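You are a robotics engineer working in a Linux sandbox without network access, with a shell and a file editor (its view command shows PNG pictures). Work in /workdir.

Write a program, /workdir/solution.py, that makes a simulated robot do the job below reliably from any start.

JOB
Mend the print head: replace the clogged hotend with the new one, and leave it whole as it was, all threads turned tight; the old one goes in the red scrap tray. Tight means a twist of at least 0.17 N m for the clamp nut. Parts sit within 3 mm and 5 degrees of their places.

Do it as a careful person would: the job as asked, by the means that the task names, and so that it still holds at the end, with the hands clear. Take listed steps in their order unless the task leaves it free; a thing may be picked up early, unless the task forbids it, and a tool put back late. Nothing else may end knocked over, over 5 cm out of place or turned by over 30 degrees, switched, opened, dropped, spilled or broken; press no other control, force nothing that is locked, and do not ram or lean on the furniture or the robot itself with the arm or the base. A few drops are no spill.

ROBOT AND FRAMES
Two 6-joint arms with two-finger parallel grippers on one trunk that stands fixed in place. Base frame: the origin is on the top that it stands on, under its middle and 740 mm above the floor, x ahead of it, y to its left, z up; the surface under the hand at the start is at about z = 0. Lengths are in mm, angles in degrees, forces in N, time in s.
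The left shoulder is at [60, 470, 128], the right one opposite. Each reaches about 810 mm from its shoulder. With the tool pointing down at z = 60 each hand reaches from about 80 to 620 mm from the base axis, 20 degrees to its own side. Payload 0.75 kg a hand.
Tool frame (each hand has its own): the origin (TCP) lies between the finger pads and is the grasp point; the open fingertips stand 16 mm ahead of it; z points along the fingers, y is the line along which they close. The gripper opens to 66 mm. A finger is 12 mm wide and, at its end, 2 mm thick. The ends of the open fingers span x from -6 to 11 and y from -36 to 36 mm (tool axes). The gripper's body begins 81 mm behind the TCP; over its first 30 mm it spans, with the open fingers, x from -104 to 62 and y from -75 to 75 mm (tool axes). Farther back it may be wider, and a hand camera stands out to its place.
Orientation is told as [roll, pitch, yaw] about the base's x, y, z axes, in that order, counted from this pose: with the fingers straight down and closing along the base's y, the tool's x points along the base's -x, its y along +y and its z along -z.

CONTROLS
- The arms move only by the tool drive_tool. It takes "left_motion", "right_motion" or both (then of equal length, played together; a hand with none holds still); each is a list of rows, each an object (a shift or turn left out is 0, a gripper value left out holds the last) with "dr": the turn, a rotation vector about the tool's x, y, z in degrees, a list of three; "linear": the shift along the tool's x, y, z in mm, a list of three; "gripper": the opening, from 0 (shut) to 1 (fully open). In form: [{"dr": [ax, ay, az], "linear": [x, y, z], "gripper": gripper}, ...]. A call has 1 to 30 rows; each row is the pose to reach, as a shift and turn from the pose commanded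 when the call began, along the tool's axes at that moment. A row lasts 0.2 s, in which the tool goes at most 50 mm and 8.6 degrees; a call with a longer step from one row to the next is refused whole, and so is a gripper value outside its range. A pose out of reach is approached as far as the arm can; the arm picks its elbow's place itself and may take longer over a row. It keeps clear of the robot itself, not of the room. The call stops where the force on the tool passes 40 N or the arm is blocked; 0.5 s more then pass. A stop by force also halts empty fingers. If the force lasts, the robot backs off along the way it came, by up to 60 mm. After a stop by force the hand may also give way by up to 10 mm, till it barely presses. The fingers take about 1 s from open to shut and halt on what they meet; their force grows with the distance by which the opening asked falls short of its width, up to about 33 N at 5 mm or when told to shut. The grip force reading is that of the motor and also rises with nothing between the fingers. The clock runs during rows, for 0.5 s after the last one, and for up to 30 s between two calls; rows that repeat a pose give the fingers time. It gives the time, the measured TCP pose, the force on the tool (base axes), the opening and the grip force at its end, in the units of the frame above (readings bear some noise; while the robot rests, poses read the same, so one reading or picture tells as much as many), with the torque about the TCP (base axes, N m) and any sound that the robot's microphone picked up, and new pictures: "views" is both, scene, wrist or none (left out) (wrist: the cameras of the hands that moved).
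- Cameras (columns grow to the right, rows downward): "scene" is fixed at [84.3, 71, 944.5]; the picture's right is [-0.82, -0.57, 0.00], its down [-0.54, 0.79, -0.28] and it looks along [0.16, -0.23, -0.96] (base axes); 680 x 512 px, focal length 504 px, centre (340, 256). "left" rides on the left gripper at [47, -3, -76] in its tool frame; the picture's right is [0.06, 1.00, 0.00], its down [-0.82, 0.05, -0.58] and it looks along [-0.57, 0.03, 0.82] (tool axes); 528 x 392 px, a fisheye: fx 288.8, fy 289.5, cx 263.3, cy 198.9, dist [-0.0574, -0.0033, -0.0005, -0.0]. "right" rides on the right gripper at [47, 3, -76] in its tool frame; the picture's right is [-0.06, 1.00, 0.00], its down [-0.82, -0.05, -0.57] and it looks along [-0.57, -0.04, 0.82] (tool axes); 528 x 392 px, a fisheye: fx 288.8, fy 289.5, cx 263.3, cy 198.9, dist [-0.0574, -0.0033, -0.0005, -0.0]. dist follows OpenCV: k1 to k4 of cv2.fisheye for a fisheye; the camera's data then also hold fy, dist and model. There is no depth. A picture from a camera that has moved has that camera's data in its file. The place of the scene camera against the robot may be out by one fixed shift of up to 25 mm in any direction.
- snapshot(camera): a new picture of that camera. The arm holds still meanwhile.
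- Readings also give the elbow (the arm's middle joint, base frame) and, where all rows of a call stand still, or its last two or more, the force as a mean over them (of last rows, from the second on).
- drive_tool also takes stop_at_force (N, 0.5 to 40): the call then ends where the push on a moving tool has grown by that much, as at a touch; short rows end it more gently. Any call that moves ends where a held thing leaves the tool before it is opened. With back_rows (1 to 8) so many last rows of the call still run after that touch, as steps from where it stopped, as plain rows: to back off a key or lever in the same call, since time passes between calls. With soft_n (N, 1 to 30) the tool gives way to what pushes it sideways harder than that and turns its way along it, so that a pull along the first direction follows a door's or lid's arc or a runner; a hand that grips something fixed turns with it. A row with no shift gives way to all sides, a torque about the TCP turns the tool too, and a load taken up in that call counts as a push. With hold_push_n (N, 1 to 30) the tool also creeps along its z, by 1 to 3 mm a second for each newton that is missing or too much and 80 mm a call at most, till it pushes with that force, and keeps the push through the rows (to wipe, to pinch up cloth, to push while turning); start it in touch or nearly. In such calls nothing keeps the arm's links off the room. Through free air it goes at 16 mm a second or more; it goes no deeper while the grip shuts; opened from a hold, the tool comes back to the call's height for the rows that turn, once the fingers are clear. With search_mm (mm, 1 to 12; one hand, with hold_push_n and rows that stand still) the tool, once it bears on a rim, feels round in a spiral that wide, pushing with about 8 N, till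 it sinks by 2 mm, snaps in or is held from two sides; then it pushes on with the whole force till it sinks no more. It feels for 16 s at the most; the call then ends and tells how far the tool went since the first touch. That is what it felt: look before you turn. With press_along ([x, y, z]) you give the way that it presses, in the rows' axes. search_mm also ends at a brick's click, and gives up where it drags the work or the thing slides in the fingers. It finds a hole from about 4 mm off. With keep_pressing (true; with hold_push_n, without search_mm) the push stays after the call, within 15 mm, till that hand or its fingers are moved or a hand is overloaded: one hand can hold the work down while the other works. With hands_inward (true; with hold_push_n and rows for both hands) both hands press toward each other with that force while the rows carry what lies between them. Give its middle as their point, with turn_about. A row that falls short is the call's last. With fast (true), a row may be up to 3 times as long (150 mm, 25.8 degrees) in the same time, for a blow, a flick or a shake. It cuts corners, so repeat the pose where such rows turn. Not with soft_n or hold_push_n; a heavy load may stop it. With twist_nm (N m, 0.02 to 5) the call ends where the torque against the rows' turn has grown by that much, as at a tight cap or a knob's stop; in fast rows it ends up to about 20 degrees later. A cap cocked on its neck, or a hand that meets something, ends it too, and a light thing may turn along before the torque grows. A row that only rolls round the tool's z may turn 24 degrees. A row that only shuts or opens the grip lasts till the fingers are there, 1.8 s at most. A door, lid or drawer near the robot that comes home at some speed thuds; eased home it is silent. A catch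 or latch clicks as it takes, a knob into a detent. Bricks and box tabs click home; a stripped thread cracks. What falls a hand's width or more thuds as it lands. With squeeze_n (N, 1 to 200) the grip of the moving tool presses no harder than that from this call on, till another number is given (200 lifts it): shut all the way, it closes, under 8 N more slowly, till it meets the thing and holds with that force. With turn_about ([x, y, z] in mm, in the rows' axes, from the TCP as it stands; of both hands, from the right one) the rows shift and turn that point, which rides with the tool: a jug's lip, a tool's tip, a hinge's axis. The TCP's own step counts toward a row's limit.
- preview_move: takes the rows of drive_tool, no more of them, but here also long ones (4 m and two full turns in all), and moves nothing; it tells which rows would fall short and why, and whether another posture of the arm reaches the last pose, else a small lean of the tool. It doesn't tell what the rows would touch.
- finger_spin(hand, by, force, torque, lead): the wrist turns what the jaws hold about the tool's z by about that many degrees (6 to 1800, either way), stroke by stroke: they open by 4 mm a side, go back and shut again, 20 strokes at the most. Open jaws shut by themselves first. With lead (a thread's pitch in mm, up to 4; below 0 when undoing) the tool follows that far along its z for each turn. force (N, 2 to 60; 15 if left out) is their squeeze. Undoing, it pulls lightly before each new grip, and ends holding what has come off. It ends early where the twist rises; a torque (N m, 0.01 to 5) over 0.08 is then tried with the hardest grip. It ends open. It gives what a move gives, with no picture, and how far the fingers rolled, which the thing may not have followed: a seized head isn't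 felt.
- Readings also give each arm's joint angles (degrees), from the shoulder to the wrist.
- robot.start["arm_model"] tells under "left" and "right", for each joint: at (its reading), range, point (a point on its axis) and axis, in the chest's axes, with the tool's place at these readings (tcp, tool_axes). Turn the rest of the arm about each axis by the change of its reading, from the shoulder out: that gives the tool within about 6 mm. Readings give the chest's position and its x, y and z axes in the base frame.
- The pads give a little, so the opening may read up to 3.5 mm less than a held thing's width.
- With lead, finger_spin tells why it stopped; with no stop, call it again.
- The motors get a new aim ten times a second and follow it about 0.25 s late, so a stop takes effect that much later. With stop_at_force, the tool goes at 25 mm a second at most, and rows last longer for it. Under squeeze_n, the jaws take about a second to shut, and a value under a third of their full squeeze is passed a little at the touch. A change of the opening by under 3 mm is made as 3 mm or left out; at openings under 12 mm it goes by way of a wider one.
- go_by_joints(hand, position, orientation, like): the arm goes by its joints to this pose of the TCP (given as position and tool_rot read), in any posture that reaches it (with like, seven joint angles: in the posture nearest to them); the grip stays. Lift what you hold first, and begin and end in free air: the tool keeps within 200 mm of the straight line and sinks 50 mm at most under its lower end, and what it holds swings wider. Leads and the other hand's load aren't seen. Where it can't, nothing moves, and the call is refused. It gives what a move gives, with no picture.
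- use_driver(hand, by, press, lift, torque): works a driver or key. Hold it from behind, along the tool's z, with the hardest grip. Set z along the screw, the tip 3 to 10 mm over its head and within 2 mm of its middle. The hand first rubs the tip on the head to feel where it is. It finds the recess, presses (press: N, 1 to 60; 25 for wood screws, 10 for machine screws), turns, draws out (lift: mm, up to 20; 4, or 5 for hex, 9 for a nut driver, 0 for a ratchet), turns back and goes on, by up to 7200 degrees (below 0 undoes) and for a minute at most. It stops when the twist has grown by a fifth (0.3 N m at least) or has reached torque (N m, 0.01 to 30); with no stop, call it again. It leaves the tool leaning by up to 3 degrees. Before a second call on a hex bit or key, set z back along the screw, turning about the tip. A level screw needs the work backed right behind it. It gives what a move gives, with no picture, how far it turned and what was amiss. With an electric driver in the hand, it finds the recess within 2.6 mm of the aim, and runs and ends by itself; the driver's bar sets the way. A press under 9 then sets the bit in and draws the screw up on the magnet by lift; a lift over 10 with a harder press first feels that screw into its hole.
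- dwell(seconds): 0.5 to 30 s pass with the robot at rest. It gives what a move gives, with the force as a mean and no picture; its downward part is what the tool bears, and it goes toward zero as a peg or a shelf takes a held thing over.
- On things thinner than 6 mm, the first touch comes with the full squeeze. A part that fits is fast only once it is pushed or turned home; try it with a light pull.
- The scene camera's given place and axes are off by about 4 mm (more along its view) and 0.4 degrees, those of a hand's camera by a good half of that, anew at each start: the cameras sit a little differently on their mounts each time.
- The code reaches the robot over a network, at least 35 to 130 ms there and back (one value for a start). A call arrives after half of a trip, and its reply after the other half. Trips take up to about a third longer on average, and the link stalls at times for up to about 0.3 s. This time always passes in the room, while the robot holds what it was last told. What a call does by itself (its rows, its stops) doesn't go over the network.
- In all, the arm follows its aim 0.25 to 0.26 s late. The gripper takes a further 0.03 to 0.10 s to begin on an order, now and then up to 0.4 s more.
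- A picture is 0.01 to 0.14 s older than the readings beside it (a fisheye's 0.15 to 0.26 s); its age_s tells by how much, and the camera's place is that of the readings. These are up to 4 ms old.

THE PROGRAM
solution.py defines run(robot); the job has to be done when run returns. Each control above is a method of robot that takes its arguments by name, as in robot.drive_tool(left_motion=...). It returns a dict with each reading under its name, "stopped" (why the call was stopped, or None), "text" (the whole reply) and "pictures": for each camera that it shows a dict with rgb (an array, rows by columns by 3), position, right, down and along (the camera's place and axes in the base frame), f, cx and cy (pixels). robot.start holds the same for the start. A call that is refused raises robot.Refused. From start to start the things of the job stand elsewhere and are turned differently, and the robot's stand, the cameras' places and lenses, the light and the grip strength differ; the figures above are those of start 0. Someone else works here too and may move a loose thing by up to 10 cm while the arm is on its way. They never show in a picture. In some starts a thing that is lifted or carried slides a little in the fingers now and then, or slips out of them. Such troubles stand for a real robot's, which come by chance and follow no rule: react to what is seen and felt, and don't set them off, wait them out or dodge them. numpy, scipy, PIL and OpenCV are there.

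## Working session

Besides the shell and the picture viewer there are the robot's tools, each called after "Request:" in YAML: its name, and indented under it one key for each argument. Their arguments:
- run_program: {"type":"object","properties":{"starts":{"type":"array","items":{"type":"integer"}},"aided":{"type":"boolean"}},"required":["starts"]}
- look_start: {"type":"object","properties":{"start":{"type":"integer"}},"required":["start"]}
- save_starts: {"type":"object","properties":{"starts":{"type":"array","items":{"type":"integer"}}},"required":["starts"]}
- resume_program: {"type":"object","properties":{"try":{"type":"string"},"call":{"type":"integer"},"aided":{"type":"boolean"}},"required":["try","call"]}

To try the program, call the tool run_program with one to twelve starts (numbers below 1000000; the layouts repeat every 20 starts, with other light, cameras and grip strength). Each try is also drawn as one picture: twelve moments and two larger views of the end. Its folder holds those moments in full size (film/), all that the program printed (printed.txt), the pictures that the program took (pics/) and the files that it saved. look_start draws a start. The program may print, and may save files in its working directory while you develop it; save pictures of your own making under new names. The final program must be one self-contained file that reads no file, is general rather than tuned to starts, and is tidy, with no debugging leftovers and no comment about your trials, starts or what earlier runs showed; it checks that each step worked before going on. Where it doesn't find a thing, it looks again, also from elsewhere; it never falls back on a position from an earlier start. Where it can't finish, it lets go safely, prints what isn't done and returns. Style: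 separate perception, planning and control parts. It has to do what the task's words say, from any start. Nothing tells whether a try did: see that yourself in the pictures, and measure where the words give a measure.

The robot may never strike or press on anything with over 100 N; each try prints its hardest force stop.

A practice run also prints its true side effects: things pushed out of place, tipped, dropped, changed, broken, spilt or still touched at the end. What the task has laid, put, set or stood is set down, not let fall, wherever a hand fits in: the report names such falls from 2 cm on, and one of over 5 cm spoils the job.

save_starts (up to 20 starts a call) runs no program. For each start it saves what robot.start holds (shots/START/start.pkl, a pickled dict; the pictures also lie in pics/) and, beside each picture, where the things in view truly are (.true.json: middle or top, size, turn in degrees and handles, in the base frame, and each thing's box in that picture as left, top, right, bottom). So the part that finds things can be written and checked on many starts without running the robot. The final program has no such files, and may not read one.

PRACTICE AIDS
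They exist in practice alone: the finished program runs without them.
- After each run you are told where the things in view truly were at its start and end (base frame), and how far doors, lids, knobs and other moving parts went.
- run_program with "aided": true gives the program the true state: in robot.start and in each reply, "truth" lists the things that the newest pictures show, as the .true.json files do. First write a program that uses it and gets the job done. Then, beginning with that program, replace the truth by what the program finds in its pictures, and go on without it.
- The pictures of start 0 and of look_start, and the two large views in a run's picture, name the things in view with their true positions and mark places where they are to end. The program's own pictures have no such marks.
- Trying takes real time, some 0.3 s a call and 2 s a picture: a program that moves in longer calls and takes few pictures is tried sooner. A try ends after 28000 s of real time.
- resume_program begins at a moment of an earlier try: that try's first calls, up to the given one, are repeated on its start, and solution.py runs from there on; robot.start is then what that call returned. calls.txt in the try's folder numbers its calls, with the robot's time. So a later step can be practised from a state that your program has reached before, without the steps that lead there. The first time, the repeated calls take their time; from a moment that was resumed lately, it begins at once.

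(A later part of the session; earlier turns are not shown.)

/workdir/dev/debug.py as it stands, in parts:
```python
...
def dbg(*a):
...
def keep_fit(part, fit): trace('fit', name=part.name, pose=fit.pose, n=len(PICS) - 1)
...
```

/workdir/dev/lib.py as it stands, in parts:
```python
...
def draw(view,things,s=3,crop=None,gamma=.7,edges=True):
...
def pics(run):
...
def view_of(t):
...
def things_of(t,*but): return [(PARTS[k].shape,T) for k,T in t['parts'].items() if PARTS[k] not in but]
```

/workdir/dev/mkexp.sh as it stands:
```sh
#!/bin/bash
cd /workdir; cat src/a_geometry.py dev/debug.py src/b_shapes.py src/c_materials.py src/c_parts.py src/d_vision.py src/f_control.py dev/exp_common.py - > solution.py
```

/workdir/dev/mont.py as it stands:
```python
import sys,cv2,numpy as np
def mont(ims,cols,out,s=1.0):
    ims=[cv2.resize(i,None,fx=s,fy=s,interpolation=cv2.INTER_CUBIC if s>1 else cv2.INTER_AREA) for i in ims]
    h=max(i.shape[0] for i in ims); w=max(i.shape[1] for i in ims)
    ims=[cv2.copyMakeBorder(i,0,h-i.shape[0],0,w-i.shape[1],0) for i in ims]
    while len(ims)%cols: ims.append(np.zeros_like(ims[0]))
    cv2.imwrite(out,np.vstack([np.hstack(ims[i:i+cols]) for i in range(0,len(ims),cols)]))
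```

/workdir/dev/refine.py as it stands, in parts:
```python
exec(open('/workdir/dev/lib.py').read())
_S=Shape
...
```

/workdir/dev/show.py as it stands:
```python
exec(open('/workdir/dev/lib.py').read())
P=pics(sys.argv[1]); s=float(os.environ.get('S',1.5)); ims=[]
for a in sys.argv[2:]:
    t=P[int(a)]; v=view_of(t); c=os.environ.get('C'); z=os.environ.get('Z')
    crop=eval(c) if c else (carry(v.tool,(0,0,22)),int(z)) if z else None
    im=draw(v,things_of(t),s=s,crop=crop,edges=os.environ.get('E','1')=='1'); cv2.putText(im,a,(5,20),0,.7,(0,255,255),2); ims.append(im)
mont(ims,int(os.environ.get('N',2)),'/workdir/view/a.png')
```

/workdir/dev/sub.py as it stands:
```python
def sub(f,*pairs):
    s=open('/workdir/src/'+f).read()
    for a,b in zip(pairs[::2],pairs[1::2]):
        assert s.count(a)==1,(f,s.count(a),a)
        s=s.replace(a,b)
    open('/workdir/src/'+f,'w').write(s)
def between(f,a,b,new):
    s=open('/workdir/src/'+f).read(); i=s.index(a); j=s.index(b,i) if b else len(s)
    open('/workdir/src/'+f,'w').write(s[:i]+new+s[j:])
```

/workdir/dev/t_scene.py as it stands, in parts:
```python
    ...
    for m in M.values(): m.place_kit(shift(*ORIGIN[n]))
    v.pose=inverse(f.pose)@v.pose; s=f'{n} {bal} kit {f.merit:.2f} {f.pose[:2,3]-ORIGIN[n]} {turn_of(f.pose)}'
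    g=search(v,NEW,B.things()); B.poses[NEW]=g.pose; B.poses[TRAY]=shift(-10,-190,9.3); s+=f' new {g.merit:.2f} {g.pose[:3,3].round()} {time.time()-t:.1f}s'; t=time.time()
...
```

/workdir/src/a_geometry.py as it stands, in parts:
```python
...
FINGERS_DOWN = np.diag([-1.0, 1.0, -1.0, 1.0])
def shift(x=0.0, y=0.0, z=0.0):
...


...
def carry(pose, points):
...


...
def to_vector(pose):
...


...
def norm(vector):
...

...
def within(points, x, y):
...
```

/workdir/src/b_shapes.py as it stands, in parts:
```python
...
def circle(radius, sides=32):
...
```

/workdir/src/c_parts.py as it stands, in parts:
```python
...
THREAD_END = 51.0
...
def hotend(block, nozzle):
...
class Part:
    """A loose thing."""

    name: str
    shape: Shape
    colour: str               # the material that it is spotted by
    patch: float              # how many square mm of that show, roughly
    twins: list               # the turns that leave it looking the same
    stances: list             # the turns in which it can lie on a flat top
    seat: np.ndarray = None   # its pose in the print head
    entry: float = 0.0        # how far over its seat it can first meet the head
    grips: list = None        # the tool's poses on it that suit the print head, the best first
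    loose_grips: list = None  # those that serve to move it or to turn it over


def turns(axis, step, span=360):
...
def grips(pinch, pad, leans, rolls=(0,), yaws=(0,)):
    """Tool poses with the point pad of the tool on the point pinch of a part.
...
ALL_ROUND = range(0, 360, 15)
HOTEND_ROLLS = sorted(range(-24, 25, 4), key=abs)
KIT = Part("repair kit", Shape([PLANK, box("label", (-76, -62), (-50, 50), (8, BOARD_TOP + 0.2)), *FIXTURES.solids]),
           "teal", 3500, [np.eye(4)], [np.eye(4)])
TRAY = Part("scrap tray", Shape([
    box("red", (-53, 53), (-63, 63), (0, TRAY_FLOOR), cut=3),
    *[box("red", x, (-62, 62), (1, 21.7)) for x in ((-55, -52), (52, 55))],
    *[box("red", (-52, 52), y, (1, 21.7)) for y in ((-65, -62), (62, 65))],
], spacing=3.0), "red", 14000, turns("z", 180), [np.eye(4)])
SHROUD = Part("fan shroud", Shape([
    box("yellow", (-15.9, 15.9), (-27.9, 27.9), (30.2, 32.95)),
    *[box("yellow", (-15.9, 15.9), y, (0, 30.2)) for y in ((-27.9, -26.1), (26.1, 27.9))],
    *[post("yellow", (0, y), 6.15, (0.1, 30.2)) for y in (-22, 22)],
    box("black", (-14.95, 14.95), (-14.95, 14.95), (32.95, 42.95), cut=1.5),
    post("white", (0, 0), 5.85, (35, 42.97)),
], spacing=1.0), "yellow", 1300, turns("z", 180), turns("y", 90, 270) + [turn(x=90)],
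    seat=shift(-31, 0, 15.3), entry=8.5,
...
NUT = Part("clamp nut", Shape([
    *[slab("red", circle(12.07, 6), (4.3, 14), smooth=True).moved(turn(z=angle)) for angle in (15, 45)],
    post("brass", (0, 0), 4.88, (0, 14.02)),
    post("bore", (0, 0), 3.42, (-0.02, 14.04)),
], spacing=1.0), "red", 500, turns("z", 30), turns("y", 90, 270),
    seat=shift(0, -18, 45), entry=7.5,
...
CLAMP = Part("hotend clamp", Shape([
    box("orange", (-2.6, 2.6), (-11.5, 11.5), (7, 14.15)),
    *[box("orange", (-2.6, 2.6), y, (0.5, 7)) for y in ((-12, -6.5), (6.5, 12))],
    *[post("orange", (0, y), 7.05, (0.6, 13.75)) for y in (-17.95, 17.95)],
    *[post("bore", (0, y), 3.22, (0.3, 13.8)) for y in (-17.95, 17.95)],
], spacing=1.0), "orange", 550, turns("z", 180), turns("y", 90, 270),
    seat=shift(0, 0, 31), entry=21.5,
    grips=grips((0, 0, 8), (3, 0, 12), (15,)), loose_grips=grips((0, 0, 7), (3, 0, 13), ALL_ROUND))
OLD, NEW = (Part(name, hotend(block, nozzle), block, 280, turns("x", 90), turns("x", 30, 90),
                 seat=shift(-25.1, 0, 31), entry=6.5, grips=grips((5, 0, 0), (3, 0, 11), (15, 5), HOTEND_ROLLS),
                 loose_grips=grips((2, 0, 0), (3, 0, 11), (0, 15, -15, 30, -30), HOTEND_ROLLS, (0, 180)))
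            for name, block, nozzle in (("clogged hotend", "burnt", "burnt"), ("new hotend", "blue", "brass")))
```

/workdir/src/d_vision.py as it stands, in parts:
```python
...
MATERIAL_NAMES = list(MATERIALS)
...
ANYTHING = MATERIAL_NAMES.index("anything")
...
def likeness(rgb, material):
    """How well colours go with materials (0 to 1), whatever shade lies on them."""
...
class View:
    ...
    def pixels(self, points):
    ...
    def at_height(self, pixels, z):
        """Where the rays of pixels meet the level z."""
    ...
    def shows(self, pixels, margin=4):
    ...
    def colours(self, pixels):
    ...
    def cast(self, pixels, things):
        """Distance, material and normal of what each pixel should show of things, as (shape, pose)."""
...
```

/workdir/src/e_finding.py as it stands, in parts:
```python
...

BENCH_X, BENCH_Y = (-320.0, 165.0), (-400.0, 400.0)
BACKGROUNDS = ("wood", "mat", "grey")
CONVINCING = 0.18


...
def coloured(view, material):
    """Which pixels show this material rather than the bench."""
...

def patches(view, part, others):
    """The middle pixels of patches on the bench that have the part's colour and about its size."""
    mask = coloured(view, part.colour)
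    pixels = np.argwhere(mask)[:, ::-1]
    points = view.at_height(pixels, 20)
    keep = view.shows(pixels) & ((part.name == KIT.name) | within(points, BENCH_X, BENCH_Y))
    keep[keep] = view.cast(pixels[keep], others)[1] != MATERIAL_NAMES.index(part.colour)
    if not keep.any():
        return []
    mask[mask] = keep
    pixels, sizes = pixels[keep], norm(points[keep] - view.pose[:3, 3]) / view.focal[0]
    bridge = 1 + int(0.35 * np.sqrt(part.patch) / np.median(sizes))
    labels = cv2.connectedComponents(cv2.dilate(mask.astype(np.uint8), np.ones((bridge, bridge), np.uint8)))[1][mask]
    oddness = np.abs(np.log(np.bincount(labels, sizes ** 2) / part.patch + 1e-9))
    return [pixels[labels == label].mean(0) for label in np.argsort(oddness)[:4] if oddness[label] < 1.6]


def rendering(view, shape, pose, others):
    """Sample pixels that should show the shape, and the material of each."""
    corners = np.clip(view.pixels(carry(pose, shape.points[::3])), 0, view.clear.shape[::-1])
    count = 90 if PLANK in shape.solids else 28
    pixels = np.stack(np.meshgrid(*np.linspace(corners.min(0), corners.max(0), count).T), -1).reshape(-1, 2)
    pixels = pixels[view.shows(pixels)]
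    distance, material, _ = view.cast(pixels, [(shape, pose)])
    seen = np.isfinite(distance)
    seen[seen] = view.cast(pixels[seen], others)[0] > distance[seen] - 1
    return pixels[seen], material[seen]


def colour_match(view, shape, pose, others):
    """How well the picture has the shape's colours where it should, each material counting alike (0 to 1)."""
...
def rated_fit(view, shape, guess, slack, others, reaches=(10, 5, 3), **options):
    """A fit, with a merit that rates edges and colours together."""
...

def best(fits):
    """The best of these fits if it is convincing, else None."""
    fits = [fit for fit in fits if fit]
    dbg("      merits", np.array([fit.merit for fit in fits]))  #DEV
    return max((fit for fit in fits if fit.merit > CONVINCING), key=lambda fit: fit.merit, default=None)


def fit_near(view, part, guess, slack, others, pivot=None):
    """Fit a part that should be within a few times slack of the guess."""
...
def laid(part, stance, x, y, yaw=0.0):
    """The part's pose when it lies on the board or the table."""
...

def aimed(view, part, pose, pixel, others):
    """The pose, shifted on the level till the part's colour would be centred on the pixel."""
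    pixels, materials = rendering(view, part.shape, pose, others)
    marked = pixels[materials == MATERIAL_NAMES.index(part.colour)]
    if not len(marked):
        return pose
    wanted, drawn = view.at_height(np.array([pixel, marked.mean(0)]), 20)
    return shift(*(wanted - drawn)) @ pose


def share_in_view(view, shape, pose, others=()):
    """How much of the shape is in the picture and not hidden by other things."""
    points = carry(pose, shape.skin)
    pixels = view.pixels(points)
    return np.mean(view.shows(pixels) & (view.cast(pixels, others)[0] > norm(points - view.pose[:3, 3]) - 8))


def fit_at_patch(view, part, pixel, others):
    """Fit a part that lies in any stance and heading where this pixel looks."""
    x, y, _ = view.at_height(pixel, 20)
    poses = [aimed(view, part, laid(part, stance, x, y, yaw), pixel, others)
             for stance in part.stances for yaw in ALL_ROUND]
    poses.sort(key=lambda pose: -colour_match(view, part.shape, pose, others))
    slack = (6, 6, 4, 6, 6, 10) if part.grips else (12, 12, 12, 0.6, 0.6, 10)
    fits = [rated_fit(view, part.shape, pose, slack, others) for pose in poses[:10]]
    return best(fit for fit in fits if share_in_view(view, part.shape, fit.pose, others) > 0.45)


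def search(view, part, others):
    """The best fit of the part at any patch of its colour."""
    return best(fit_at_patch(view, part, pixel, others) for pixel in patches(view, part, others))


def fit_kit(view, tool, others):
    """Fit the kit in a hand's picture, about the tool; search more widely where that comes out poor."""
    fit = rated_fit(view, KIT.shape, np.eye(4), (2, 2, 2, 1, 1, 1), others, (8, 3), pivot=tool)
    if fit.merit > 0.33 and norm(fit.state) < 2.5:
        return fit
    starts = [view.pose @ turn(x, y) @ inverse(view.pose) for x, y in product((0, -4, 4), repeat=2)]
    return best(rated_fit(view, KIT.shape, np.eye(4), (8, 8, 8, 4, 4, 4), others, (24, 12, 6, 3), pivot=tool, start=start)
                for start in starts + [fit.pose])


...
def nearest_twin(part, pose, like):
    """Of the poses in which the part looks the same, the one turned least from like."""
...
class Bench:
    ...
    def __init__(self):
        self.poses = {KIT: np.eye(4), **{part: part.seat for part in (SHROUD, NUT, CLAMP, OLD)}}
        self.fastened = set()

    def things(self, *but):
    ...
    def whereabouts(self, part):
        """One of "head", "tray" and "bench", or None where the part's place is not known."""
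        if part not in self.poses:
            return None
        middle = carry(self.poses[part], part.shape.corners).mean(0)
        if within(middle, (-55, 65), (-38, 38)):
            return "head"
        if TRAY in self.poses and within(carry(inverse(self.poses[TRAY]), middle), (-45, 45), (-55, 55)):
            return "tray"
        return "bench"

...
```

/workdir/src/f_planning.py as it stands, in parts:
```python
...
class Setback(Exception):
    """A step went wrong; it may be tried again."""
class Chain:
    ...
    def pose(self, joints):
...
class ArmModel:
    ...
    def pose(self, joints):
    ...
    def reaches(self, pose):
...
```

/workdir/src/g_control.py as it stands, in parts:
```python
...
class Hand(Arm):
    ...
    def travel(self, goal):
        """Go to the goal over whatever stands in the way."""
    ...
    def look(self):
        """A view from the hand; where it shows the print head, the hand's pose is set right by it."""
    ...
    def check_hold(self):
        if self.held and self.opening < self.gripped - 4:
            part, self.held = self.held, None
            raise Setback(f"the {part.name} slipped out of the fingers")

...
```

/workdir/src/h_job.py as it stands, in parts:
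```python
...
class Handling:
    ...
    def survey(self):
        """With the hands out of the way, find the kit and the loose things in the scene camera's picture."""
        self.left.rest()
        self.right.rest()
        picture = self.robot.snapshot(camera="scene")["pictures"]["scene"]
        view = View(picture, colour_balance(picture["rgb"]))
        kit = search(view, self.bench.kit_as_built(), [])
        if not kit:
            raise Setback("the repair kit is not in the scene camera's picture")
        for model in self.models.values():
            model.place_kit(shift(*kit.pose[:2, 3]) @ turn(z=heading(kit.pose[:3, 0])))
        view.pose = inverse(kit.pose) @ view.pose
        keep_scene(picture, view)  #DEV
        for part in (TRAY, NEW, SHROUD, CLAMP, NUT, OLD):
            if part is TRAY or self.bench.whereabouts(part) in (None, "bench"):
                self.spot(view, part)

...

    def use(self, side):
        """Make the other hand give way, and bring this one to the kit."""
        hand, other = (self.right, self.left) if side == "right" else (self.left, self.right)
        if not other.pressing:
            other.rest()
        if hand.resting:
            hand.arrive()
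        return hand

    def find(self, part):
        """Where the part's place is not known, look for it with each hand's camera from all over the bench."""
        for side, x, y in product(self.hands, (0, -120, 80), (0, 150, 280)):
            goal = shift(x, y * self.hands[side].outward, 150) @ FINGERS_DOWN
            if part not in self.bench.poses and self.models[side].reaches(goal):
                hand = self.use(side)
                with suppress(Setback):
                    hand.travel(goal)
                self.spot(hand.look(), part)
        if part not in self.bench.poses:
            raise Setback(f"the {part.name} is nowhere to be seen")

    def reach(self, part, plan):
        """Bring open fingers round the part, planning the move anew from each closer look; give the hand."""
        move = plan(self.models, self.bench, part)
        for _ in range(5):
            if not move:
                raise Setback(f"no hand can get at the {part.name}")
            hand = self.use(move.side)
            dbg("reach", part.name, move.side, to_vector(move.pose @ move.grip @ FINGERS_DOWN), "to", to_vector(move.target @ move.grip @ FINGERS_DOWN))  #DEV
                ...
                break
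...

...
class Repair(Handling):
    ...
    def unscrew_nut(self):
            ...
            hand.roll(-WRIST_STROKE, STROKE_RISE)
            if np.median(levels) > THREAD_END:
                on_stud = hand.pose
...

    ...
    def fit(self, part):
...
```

```bash
cd /workdir && cat > /tmp/e.py <<'EOF'
exec(open('/workdir/dev/sub.py').read())
sub('e_finding.py',
'''CONVINCING = 0.18
''','''CONVINCING, SURE = 0.18, 0.27   # the merit that a fit needs where the thing is expected, and elsewhere
''',
'''    keep[keep] = view.cast(pixels[keep], others)[1] != MATERIAL_NAMES.index(part.colour)
''','''    expected = np.array([view.cast(pixels[keep] + step, others)[1] for step in product((-2, 2), repeat=2)])
    keep[keep] = (expected == expected[0]).all(0) & (expected[0] != MATERIAL_NAMES.index(part.colour))
''',
'''    """The middle pixels of patches on the bench that have the part's colour and about its size."""''',
'''    """The middle pixels of patches that have the part's colour and about its size, and belong to nothing known."""''',
'''def best(fits):
    """The best of these fits if it is convincing, else None."""''','''def best(fits, least=CONVINCING):
    """The best of these fits if it has this merit, else None."""''',
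'''if fit.merit > CONVINCING), key''','''if fit.merit > least), key''',
'''    x, y, _ = view.at_height(pixel, 20)
    poses = [aimed(view, part, laid(part, stance, x, y, yaw), pixel, others)
             for stance in part.stances for yaw in ALL_ROUND]
    poses.sort(key=lambda pose: -colour_match(view, part.shape, pose, others))
    slack = (6, 6, 4, 6, 6, 10) if part.grips else (12, 12, 12, 0.6, 0.6, 10)
''','''    x, y, _ = view.at_height(pixel, 20)
    poses = [aimed(view, part, laid(part, stance, x, y, yaw), pixel, others)
             for stance in part.stances for yaw in ALL_ROUND]
    poses.sort(key=lambda pose: -colour_match(view, part.shape, pose, others))
    slack = (6, 6, 4, 6, 6, 10) if part.grips else (12, 12, 12, 0.6, 0.6, 10)
''',
'''    return best(fit_at_patch(view, part, pixel, others) for pixel in patches(view, part, others))''',
'''    fits = (fit_at_patch(view, part, pixel, others) for pixel in patches(view, part, others))
    return best(fits, SURE if part.grips else CONVINCING)''')
EOF
python3 /tmp/e.py
cat > dev/t_search.py <<'EOF'
exec(open('/workdir/dev/lib.py').read())
run=sys.argv[1]; P=pics(run)
for i in map(int,sys.argv[2:]):
    t=P[i]; v=view_of(t); s=f'{i} {t["side"]} z {v.pose[2,3]:.0f}:'
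    for part in (OLD,NEW,CLAMP,NUT,SHROUD):
        if t.get('held') and t['held'][0]==part.name: continue
        oth=things_of(t,part); true=t['parts'].get(part.name); t0=time.time()
        sh=share_in_view(v,part.shape,true,oth) if true is not None else 0
        fs=[f for f in (fit_at_patch(v,part,px,oth) for px in patches(v,part,oth)) if f]
        s+=f' | {part.name[:5]}{part.name[-3:]} vis {sh:.1f} '+' '.join(f'{f.merit:.2f}'+('T' if true is not None and norm(f.pose[:3,3]-true[:3,3])<6 else 'F(%d,%d,%d)'%tuple(f.pose[:3,3])) for f in fs)+f' {time.time()-t0:.0f}s'
    print(s,flush=True)
EOF
grep -E "TASK|look|scene" runs/026_start0/dbg.txt | awk '{ if ($1=="==") printf "\n%s: ", $0; else printf "%s ", ($1=="scene"? "S"$2 : $3) }'; echo
(python3 dev/t_search.py 026_start0 1 4 8 11 14 17 30 33 > /tmp/a.txt &  python3 dev/t_search.py 026_start0 36 40 43 44 50 53 58 > /tmp/b.txt; wait; cat /tmp/a.txt /tmp/b.txt)
```

```text
S0 
== TASK take off fan shroud: 1 2 3 4 5 6 7 8 9 10 11 
== TASK take off clamp nut: 12 13 14 15 16 17 18 19 20 21 22 23 24 25 
== TASK take off hotend clamp: 26 27 28 29 30 
== TASK scrap clogged hotend: 31 32 33 34 35 
== TASK fit new hotend: 36 37 38 39 40 41 42 43 44 45 46 47 
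== TASK fit hotend clamp: 48 49 50 51 52 53 54 55 56 57 58 
== TASK fit clamp nut: 59 60 61 62 63 64 65 66 67 68 69 70 71 
== TASK fit fan shroud: 72 73 74 75 76 77 78 S79 
== TASK scrap clogged hotend: S80 
== TASK scrap clogged hotend: S81 
== TASK scrap clogged hotend: S82 
== TASK scrap clogged hotend: S83 
== TASK scrap clogged hotend: S84 
== TASK scrap clogged hotend: S85 
== TASK scrap clogged hotend: S86 
== TASK scrap clogged hotend: S87 
== TASK scrap clogged hotend: S88 
== TASK scrap clogged hotend: S89 
== TASK scrap clogged hotend: S90 
== TASK scrap clogged hotend: S91 
== TASK scrap clogged hotend: S92 
== TASK scrap clogged hotend: S93 
== TASK scrap clogged hotend: 
1 left z 204: | cloggend vis 0.5 0.38F(-48,-4,18) 0.32F(150,-85,11) 1s | new hend vis 0.3  0s | hotenamp vis 0.6  1s | clampnut vis 0.9  1s | fan soud vis 1.0 0.56T 1s
4 left z 135: | cloggend vis 0.3 0.28F(-151,-303,13) 2s | new hend vis 0.0  0s | hotenamp vis 0.8  1s | clampnut vis 1.0  1s | fan soud vis 0.9 0.41T 1s
8 right z 128: | cloggend vis 0.4  1s | new hend vis 0.0  0s | hotenamp vis 0.1  0s | clampnut vis 0.9  1s | fan soud vis 1.0 0.59T 1s
11 right z 136: | cloggend vis 0.0 0.24F(124,-96,21) 1s | new hend vis 0.0  0s | hotenamp vis 0.0  0s | clampnut vis 0.0  1s | fan soud vis 1.0 0.60T 1s
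14 right z 143: | cloggend vis 0.9 0.31F(-171,-304,14) 0.21F(-50,-9,16) 0.24F(-129,-256,16) 2s | new hend vis 0.0  0s | hotenamp vis 0.6  1s | clampnut vis 1.0  1s | fan soud vis 0.0  0s
17 right z 144: | cloggend vis 0.9 0.20F(-50,-10,18) 0.31F(-144,-343,12) 0.25F(-117,-264,18) 2s | new hend vis 0.0  0s | hotenamp vis 0.7  1s | clampnut vis 1.0  1s | fan soud vis 0.0  0s
30 right z 128: | cloggend vis 0.0  1s | new hend vis 0.0  0s | hotenamp vis 1.0 0.29F(61,-180,19) 1s | clampnut vis 0.0  1s | fan soud vis 0.3  1s
33 right z 139: | new hend vis 0.0  0s | hotenamp vis 0.0  0s | clampnut vis 0.9 0.29T 1s | fan soud vis 0.0  0s
36 right z 139: | cloggend vis 0.0  1s | new hend vis 1.0 0.44T 1s | hotenamp vis 0.0  0s | clampnut vis 0.0  0s | fan soud vis 0.0  0s
40 right z 148: | cloggend vis 0.5  2s | new hend vis 1.0 0.22F(-327,121,16) 0.62T 1s | hotenamp vis 0.0  1s | clampnut vis 1.0 0.30T 1s | fan soud vis 0.0  0s
43 right z 127: | cloggend vis 0.0 0.19F(-69,8,12) 2s | hotenamp vis 0.0  0s | clampnut vis 0.0  0s | fan soud vis 0.0  0s
44 right z 134: | cloggend vis 0.0  1s | hotenamp vis 0.0  0s | clampnut vis 0.9 0.19T 1s | fan soud vis 0.0  0s
50 right z 114: | cloggend vis 0.1 0.24F(166,-167,8) 1s | new hend vis 0.0  0s | clampnut vis 0.0  0s | fan soud vis 0.5 0.30T 1s
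53 right z 115: | cloggend vis 0.1  1s | new hend vis 0.6  1s | clampnut vis 1.0  1s | fan soud vis 0.0  0s
58 right z 151: | cloggend vis 0.7  1s | new hend vis 0.9 0.56T 1s | hotenamp vis 0.9  1s | clampnut vis 1.0 0.32T 1s | fan soud vis 0.3  1s
```

```bash
cd /workdir && for p in "fan shroud" "clamp nut" "hotend clamp" "clogged" "new hotend" "scrap tray"; do echo -n "$p: "; cat runs/026_*/dbg.txt runs/02[2345]*/dbg.txt | grep "spot $p" | sed -E "s/.*spot [a-z ]+ ([0-9.]+) .*/\1/" | tr '\n' ' '; echo; done; echo -n "load: "; cat runs/026_*/dbg.txt | grep "  load" | awk '{printf "%s ", $2}'; S=1.5 E=0 python3 dev/show.py 026_start0 14 30 40 58
```

```text
fan shroud: 0.60 0.59 0.60 0.64 0.61 0.63 0.55 0.49 0.45 0.62 0.63 0.63 0.62 0.63 0.63 0.62 0.62 0.62 0.63 0.63 0.64 0.62 
clamp nut: 0.40 0.48 0.47 0.47 0.48 0.46 0.46 0.41 0.47 0.45 0.41 0.44 0.44 0.46 0.41 0.44 0.47 0.45 0.43 0.37 0.41 0.39 0.44 0.37 0.40 0.37 0.41 0.34 0.42 0.40 0.39 0.39 0.40 0.40 0.40 0.40 0.40 0.40 0.40 0.41 0.39 0.40 0.43 0.42 0.47 0.47 0.40 0.43 0.42 0.45 
hotend clamp: 0.50 0.57 0.55 0.57 0.53 0.50 0.38 0.36 0.44 0.37 0.43 0.48 0.42 0.36 0.41 0.37 0.42 0.37 0.44 0.37 0.41 0.39 0.41 0.41 0.40 0.42 0.42 0.42 0.40 0.43 0.42 0.65 0.58 0.54 
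clogged: 0.59 0.63 0.36 0.21 0.22 0.32 0.34 0.32 0.33 0.31 0.33 0.32 0.33 0.33 0.33 0.33 0.32 0.34 0.52 0.53 0.35 0.19 0.40 0.36 0.24 
new hotend: 0.18 0.37 0.52 0.60 0.67 0.67 0.61 0.22 0.21 0.54 0.59 0.58 0.58 0.51 0.44 0.40 0.37 0.60 0.60 0.55 
scrap tray: 0.32 0.30 0.48 0.43 0.43 0.42 0.40 0.40 0.41 0.41 0.41 0.42 0.42 0.42 0.42 0.42 0.42 0.59 0.62 0.25 0.60 0.56 0.59 0.59 0.58 0.58 0.58 0.58 0.58 0.59 0.58 0.58 0.58 0.28 
load: 0.61 0.56 0.47 0.51 0.50 0.43 0.52 0.47 0.65 0.47 0.50 0.48 0.64 0.64 0.62 0.59 0.60 0.54 0.56 0.49 0.55 0.53 0.56 0.49 0.48 0.54 0.54 0.49 0.58 0.62 0.55 0.50 0.54 0.41 0.38 0.34 0.38 0.54 0.43 0.51 0.44 0.53 0.55 0.53 0.49 0.57 0.56 0.55 0.51 0.57 0.54 0.53 0.53 0.53 0.55 0.53 0.50 0.38 
```

View /workdir/view/a.png

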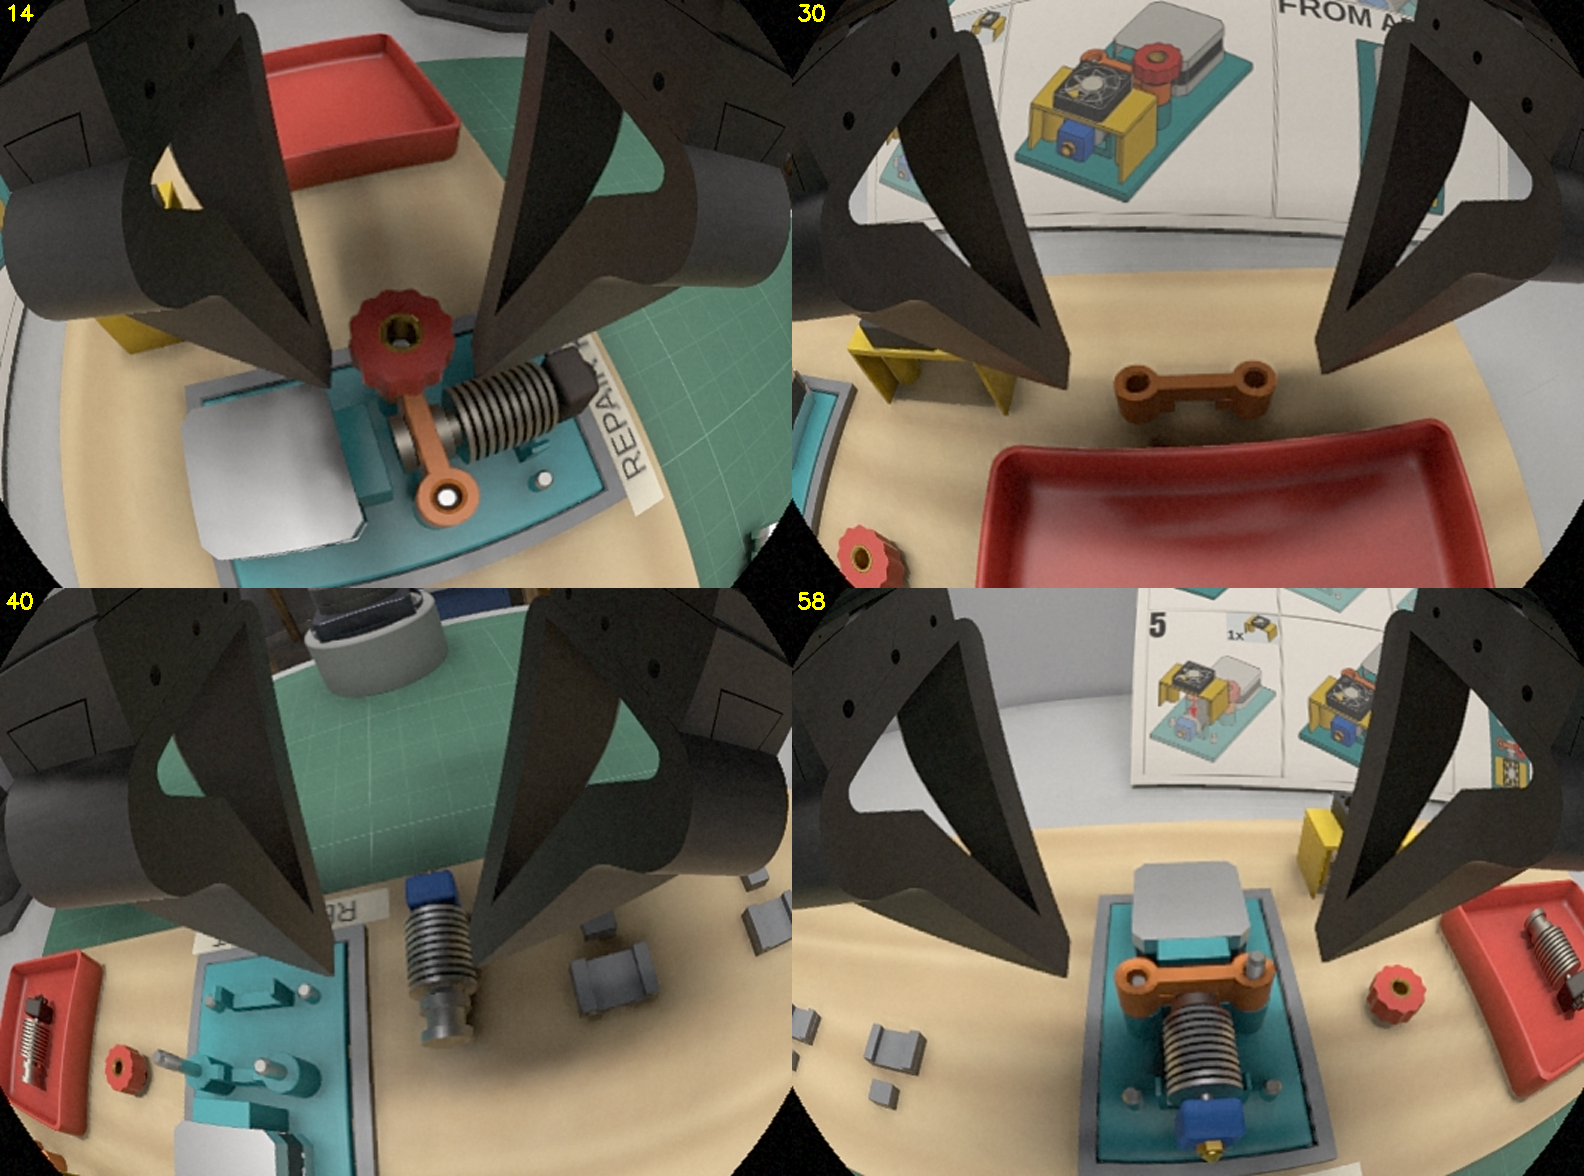

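```bash
cd /workdir && cat > /tmp/t.py <<'EOF'
exec(open('/workdir/dev/lib.py').read())
P=pics('026_start0'); ims=[]
for i,part in ((30,CLAMP),(35,OLD),(31,OLD),(25,NUT),(26,CLAMP),(12,NUT)):
    t=P[i]; v=view_of(t); oth=things_of(t,part); m=coloured(v,part.colour)
    im=draw(v,[],s=1); im[m[::-1,::-1]]=(255,0,255)
    for px in patches(v,part,oth):
        cv2.circle(im,(527-int(px[0]),391-int(px[1])),4,(0,255,0),-1)
    ims.append(im)
    print(i,part.name,to_vector(t['parts'][part.name]),colour_match(v,part.shape,t['parts'][part.name],oth))
    px=patches(v,part,oth)
    if not px: continue
    px=px[0]; x,y,_=v.at_height(px,20)
    poses=[aimed(v,part,laid(part,st,x,y,yaw),px,oth) for st in part.stances for yaw in ALL_ROUND]
    poses.sort(key=lambda p:-colour_match(v,part.shape,p,oth))
    for p in poses[:4]:
        f=rated_fit(v,part.shape,p,(6,6,4,6,6,10),oth); print('   ',to_vector(p).round(),'%.2f'%colour_match(v,part.shape,p,oth),'%.2f'%f.merit,to_vector(f.pose).round())
mont(ims,3,'view/a.png')
EOF
python3 /tmp/t.py
```

```text
30 hotend clamp [  72.02 -180.48    7.52    0.21   -0.6     0.56] 0.8029959937771949
    [  65. -180.    9.   -0.   -0. -165.] 0.74 0.21 [  67. -181.    8.   -0.    4. -163.]
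    [  65. -180.    9.    0.    0.   15.] 0.74 0.20 [  67. -181.    8.    3.    0.   17.]
    [  65. -179.   23.   23.  178.   -0.] 0.72 0.19 [  65. -180.   24.   22.  176.    0.]
    [  65. -180.   23.  -23.  178.    0.] 0.72 0.20 [  68. -182.   22.  -26.  178.    4.]
35 clogged hotend [  -7.14 -186.47   22.05    0.74   -1.17   -0.68] 0.6567334055388576
    [ 168. -179.   11.   26.   20.   73.] 0.90 0.25 [ 169. -181.    8.   25.   24.   76.]
    [ 163. -178.   11.   24.   24.   88.] 0.90 0.27 [ 160. -178.   10.   21.   28.   86.]
    [ 163. -218.   11.   47.  -47.  -81.] 0.89 0.31 [ 161. -218.    8.   45.  -50.  -75.]
    [ 167. -217.   11.   51.  -39.  -68.] 0.89 0.34 [ 164. -215.    7.   54.  -39.  -66.]
31 clogged hotend [-25.51  -0.81  30.41   0.49  -0.69   0.23] 0.8242207377389437
    [ 123. -106.   20.   30.    4.   15.] 0.99 0.39 [ 122. -110.   20.   30.    1.   10.]
    [ 157. -115.   20.    0.    0.    0.] 0.99 0.24 [ 158. -117.   23.    0.   -2.    3.]
    [ 123. -106.   20.   60.    8.   14.] 0.99 0.31 [ 122. -107.   20.   60.    4.   14.]
    [ 123. -106.   20.   29.    8.   29.] 0.99 0.41 [ 123. -104.   19.   29.   10.   28.]
25 clamp nut [ -0.31 -80.49  11.33   0.01  -1.02  -0.06] 0.7555166841848545
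    [  1. -80.   9.   0.   0. 150.] 0.77 0.44 [ -0. -80.  11.  -2.  -0. 150.]
    [  1. -80.   9.   0.   0. -30.] 0.77 0.44 [ -0. -80.  11.   0.  -1. -30.]
    [  1. -80.   9.   0.   0. 120.] 0.77 0.45 [ -0. -80.  11.  -1.  -1. 120.]
    [  1. -80.   9.   0.   0. -60.] 0.77 0.45 [ -0. -80.  11.   1.  -1. -60.]
26 hotend clamp [ 0.01 -0.29 30.76 -0.77  0.32 -0.29] 0.8267167749793252
    [  7.  -7.  16. -12.  89.  12.] 0.92 0.25 [  7. -10.  18. -10.  91.  13.]
    [  7.   0.  16.  12.  89. -12.] 0.90 0.21 [  9.   6.  20.  12.  90. -11.]
    [ 6. -3. 16.  0. 90.  0.] 0.90 0.24 [ 8. -5. 19. -2. 89. -4.]
    [ 26.  14.  16.  69.  69. -69.] 0.90 0.05 [ 27.  14.  17.  69.  70. -70.]
12 clamp nut [ -0.12 -16.98  45.02   1.21  -0.34 -11.86] 0.744767098220817
    [  5.  -0.  21.  12.  89. -12.] 0.53 0.02 [  5.  -1.  21.  11.  89. -12.]
    [  5.  -3.  21. -12.  89.  12.] 0.53 0.00 [  5.  -3.  21. -12.  89.  12.]
    [  6.   1.  21.  24.  88. -24.] 0.51 0.00 [  6.   1.  21.  23.  88. -24.]
    [  4.  -6.  21. -24.  88.  24.] 0.51 0.00 [  4.  -6.  21. -23.  88.  24.]
```

View /workdir/view/a.png

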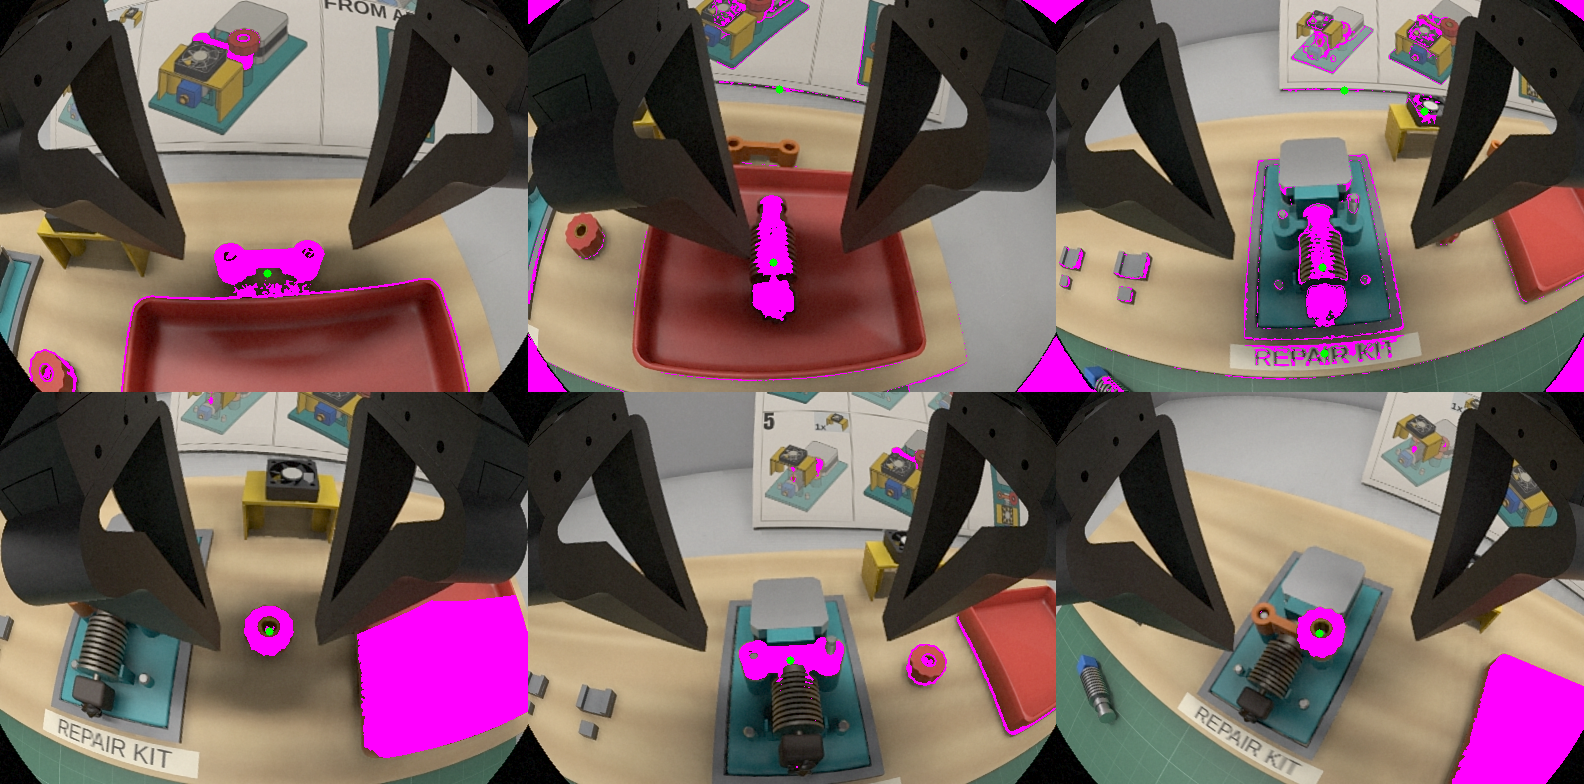

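```bash
cd /workdir && cat > /tmp/e.py <<'EOF'
exec(open('/workdir/dev/sub.py').read())
between('e_finding.py','def patches(','def rendering(','''def patches(view, part, others):
    """Pixels of each patch that has the part's colour and about its size, and belongs to nothing known."""
    mask = coloured(view, part.colours[0])
    pixels = np.argwhere(mask)[:, ::-1]
    points = view.at_height(pixels, 20)
    distances = norm(points - view.pose[:3, 3])
    keep = view.shows(pixels) & (distances < part.sight) & ((part.name == KIT.name) | within(points, BENCH_X, BENCH_Y))
    expected = np.array([view.cast(pixels[keep] + step, others)[1] for step in product((-2, 2), repeat=2)])
    explained = (expected[0] != ANYTHING) & (likeness(view.rgb[mask][keep], expected[0]) > 0.4)
    keep[keep] = (expected == expected[0]).all(0) & ~explained
    if not keep.any():
        return []
    mask[mask] = keep
    pixels, sizes = pixels[keep], distances[keep] / view.focal[0]
    bridge = 1 + int(0.25 * np.sqrt(part.patch) / np.median(sizes))
    labels = cv2.connectedComponents(cv2.dilate(mask.astype(np.uint8), np.ones((bridge, bridge), np.uint8)))[1][mask]
    oddness = np.abs(np.log(np.bincount(labels, sizes ** 2) / part.patch + 1e-9))
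    found = [pixels[labels == label] for label in np.argsort(oddness)[:4] if oddness[label] < 1.6]
    return [patch[::len(patch) // 150 + 1] for patch in found]


''')
between('e_finding.py','def aimed(','def share_in_view(','''def aimed(view, part, pose, pixel, others):
    """The pose, shifted on the level till the part's colour would be centred on the pixel."""
    middle = carry(pose, part.shape.corners).mean(0)
    pose = shift(*(view.at_height(pixel, middle[2]) - middle)) @ pose
    pixels, materials = rendering(view, part.shape, pose, others)
    marked = pixels[np.isin(materials, [MATERIAL_NAMES.index(name) for name in part.colours])]
    if not len(marked):
        return pose
    wanted, drawn = view.at_height(np.array([pixel, marked.mean(0)]), middle[2])
    return shift(*(wanted - drawn)) @ pose


''')
between('e_finding.py','def fit_at_patch(','def fit_kit(','''def fit_at_patch(view, part, patch, others):
    """Fit a part that lies on the patch in any stance and heading; on the print head it may lie high and aslant."""
    place, behind = view.at_height(patch.mean(0), 25), view.cast(patch, others)[0]
    rises, slack = (0,), (6, 6, 4, 6, 6, 10) if part.grips else (12, 12, 12, 0.6, 0.6, 10)
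    if part.grips and within(place, HEAD_X, HEAD_Y):
        rises, slack = (8, 22, 36), (6, 6, 7, 15, 15, 10)

    def promise(pose):
        covered = np.mean(view.cast(patch, [(part.shape, pose)])[0] < behind + 1)
        return covered * colour_match(view, part.shape, pose, others) ** 2

    fits = []
    for stance in part.stances:
        poses = [aimed(view, part, shift(z=rise) @ laid(part, stance, *place[:2], yaw), patch.mean(0), others)
                 for rise, yaw in product(rises, ALL_ROUND)]
        rough = best((rated_fit(view, part.shape, pose, slack, others) for pose in sorted(poses, key=promise)[-6:]), 0.1)
        if rough and share_in_view(view, part.shape, rough.pose, others) > 0.45:
            fits += [rough, part.grips and fit_near(view, part, rough.pose, slack, others)]
    return best(fits)


def search(view, part, others):
    """The best fit of the part at any patch of its colour."""
    fits = (fit_at_patch(view, part, patch, others) for patch in patches(view, part, others))
    return best(fits, SURE if part.grips else CONVINCING)


''')
sub('e_finding.py','BENCH_X, BENCH_Y = (-320.0, 165.0), (-400.0, 400.0)','BENCH_X, BENCH_Y = (-320.0, 150.0), (-400.0, 400.0)\nHEAD_X, HEAD_Y = (-55.0, 65.0), (-38.0, 38.0)',
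'within(middle, (-55, 65), (-38, 38))','within(middle, HEAD_X, HEAD_Y)',
'''        self.fastened = set()
''','''        self.fastened, self.lost = set(), {}

    def lose(self, part, last):
        """Forget where the part is, but not where it was last."""
        self.poses.pop(part, None)
        self.lost[part] = last
''')
sub('c_parts.py','''    colour: str               # the material that it is spotted by
    patch: float              # how many square mm of that show, roughly
''','''    colours: list             # the material that it is spotted by, and those of its own that look like it
    patch: float              # how many square mm of these show, roughly
''','''    loose_grips: list = None  # those that serve to move it or to turn it over
''','''    loose_grips: list = None  # those that serve to move it or to turn it over
    sight: float = np.inf     # from how far it can be told from other things
''','"teal", 3500','["teal"], 3500','"red", 14000','["red"], 14000','"yellow", 1300','["yellow"], 1300','"red", 500','["red"], 500','"orange", 550','["orange"], 550')
between('c_parts.py','OLD, NEW = (',None,'''NEW = Part("new hotend", hotend("blue", "brass"), ["blue"], 280, turns("x", 90), turns("x", 30, 90),
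           seat=shift(-25.1, 0, 31), entry=6.5, grips=grips((5, 0, 0), (3, 0, 11), (15, 5), HOTEND_ROLLS),
           loose_grips=grips((2, 0, 0), (3, 0, 11), (0, 15, -15, 30, -30), HOTEND_ROLLS, (0, 180)))
OLD = replace(NEW, name="clogged hotend", shape=hotend("burnt", "burnt"), colours=["burnt", "steel"], patch=800, sight=230)
''')
sub('g_control.py','''            part, self.held = self.held, None
''','''            self.bench.lose(self.held, self.load_pose)
            part, self.held = self.held, None
''')
between('h_job.py','        for part in (TRAY, NEW, SHROUD, CLAMP, NUT, OLD):\n            if part is TRAY','    def use(','''        for part in LOOSE_THINGS:
            if part is TRAY or self.bench.whereabouts(part) == "bench" or part not in (*self.bench.poses, *self.bench.lost):
                self.spot(view, part)

    def spot(self, view, part, slack=(4, 4, 3, 5, 5, 6)):
        """Look for the part where it was and else in the whole view; tell whether it was seen."""
        others, guess = self.bench.things(part), self.bench.poses.get(part)
        fit = guess is not None and fit_near(view, part, guess, (8, 8, 3, 0.5, 0.5, 6) if part is TRAY else slack, others)
        if not fit or fit.merit < 0.33:
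            fit = best([fit, search(view, part, others)])
        if fit:
            self.bench.poses[part] = fit.pose if guess is None else nearest_twin(part, fit.pose, guess)
            dbg("  spot", part.name, fit.merit, fit.support, to_vector(self.bench.poses[part]))  #DEV
            keep_fit(part, fit)  #DEV
        else: dbg("  NOT SPOTTED", part.name)  #DEV
        return bool(fit)

    def confirm(self, hand, part):
        """See from the hand how the part lies; forget its place if it is not there."""
        expected = self.bench.whereabouts(part)
        if not self.spot(hand.look(), part):
            self.bench.lose(part, self.bench.poses[part])
        if self.bench.whereabouts(part) != expected:
            raise Setback(f"the {part.name} is not where it was expected")

''')
between('h_job.py','    def find(','    def reach(','''    def find(self, part):
        """Where the part's place is not known, look for it with each hand's camera, from where it was last outward."""
        last = self.bench.lost.get(part, np.eye(4))[:2, 3]
        places = [last - (10, 0), last + (-50, 25), last + (20, -25), *product((-200, -100, 0, 80), range(-300, 301, 150))]
        for hand, place in product(self.hands.values(), sorted(places, key=lambda place: norm(place - last))):
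            if part in self.bench.poses:
                return
            goal = shift(*place, 95) @ FINGERS_DOWN
            if place[1] * hand.outward > -160 and hand.model.reaches(goal):
                self.use(hand.side)
                with suppress(Setback):
                    hand.travel(goal)
                self.spot(hand.look(), part)
        if part not in self.bench.poses:
            raise Setback(f"the {part.name} is nowhere to be seen")

''')
sub('h_job.py','''            if not move:
                raise Setback(f"no hand can get at the {part.name}")''','''            if not move:
                self.bench.lose(part, self.bench.poses[part])
                raise Setback(f"no hand can get at the {part.name}")''',
'for part in (TRAY, NEW, SHROUD, CLAMP, NUT, OLD):\n                    self.find','for part in LOOSE_THINGS:\n                    self.find',
'if np.median(levels) > THREAD_END:','if np.median(levels) > THREAD_END + 0.3:')
open('/workdir/src/c_parts.py','a').write('LOOSE_THINGS = (TRAY, NEW, SHROUD, CLAMP, NUT, OLD)\n')
EOF
python3 /tmp/e.py
(python3 dev/t_search.py 026_start0 1 4 8 12 14 26 30 31 35 79 > /tmp/a.txt &  python3 dev/t_search.py 026_start0 0 36 40 44 47 50 53 58 71 > /tmp/b.txt; wait; cat /tmp/a.txt /tmp/b.txt)
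```

```text
1 left z 204: | cloggend vis 0.5  0s | new hend vis 0.3  1s | hotenamp vis 0.6 0.34T 2s | clampnut vis 0.9 0.38T 3s | fan soud vis 1.0  7s
4 left z 135: | cloggend vis 0.3  2s | new hend vis 0.0  0s | hotenamp vis 0.8 0.35T 3s | clampnut vis 1.0  1s | fan soud vis 0.9 0.41T 5s
8 right z 128: | cloggend vis 0.4  5s | new hend vis 0.0  0s | hotenamp vis 0.1  0s | clampnut vis 0.9 0.35T 4s | fan soud vis 1.0 0.60T 6s
12 right z 182: | cloggend vis 0.8 0.61T 4s | new hend vis 1.0 0.40F(-115,131,5) 2s | hotenamp vis 0.5 0.46F(0,1,44) 2s | clampnut vis 1.0 0.45T 4s | fan soud vis 0.1  0s
14 right z 143: | cloggend vis 0.9 0.71T 4s | new hend vis 0.0  0s | hotenamp vis 0.6 0.53T 2s | clampnut vis 1.0 0.49T 3s | fan soud vis 0.0  0s
26 right z 152: | cloggend vis 0.9 0.59T 4s | new hend vis 0.0  0s | hotenamp vis 0.9 0.50T 3s | clampnut vis 1.0 0.33T 2s | fan soud vis 0.4 0.36F(47,-62,26) 2s
30 right z 128: | cloggend vis 0.0  0s | new hend vis 0.0  0s | hotenamp vis 1.0 0.55T 2s | clampnut vis 0.0  0s | fan soud vis 0.3  1s
31 right z 159: | cloggend vis 1.0 0.60T 5s | new hend vis 0.0  0s | hotenamp vis 0.0  0s | clampnut vis 0.0  0s | fan soud vis 0.5 0.18F(95,-61,22) 3s
35 right z 146: | cloggend vis 1.0 0.37T 3s | new hend vis 0.0  0s | hotenamp vis 0.8 0.46T 2s | clampnut vis 0.7 0.32T 2s | fan soud vis 0.0  0s
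79 scene z 954: | cloggend vis 1.0  0s | new hend vis 0.0  0s | hotenamp vis 0.0 0.19F(-5,-3,24) 3s | clampnut vis 0.0  1s | fan soud vis 0.0 0.25F(52,405,30) 6s
0 scene z 954: | cloggend vis 0.0  0s | new hend vis 1.0 0.49T 2s | hotenamp vis 0.0 0.19F(-5,-2,24) 3s | clampnut vis 0.0 0.24F(4,-25,29) 3s | fan soud vis 0.0 0.26F(48,406,44) 0.19F(-15,12,46) 6s
36 right z 139: | cloggend vis 0.0  0s | new hend vis 1.0 0.44T 3s | hotenamp vis 0.0  0s | clampnut vis 0.0  0s | fan soud vis 0.0  0s
40 right z 148: | cloggend vis 0.5  0s | new hend vis 1.0 0.23F(-330,122,15) 0.62T 5s | hotenamp vis 0.0  0s | clampnut vis 1.0 0.29T 3s | fan soud vis 0.0  0s
44 right z 134: | cloggend vis 0.0  0s | hotenamp vis 0.0  0s | clampnut vis 0.9 0.28T 2s | fan soud vis 0.0  0s
47 right z 153: | cloggend vis 0.4  0s | new hend vis 1.0 0.62T 4s | hotenamp vis 0.0  0s | clampnut vis 0.5 0.31T 2s | fan soud vis 0.0  0s
50 right z 114: | cloggend vis 0.1  0s | new hend vis 0.0  0s | clampnut vis 0.0  1s | fan soud vis 0.5 0.30T 2s
53 right z 115: | cloggend vis 0.1  0s | new hend vis 0.6  1s | clampnut vis 1.0 0.32T 2s | fan soud vis 0.0  0s
58 right z 151: | cloggend vis 0.7  0s | new hend vis 0.9  1s | hotenamp vis 0.9 0.51T 3s | clampnut vis 1.0 0.32T 3s | fan soud vis 0.3  1s
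71 right z 179: | cloggend vis 0.8  0s | new hend vis 0.9 0.63T 4s | hotenamp vis 0.2  1s | clampnut vis 1.0 0.43T 4s | fan soud vis 0.0  0s
```

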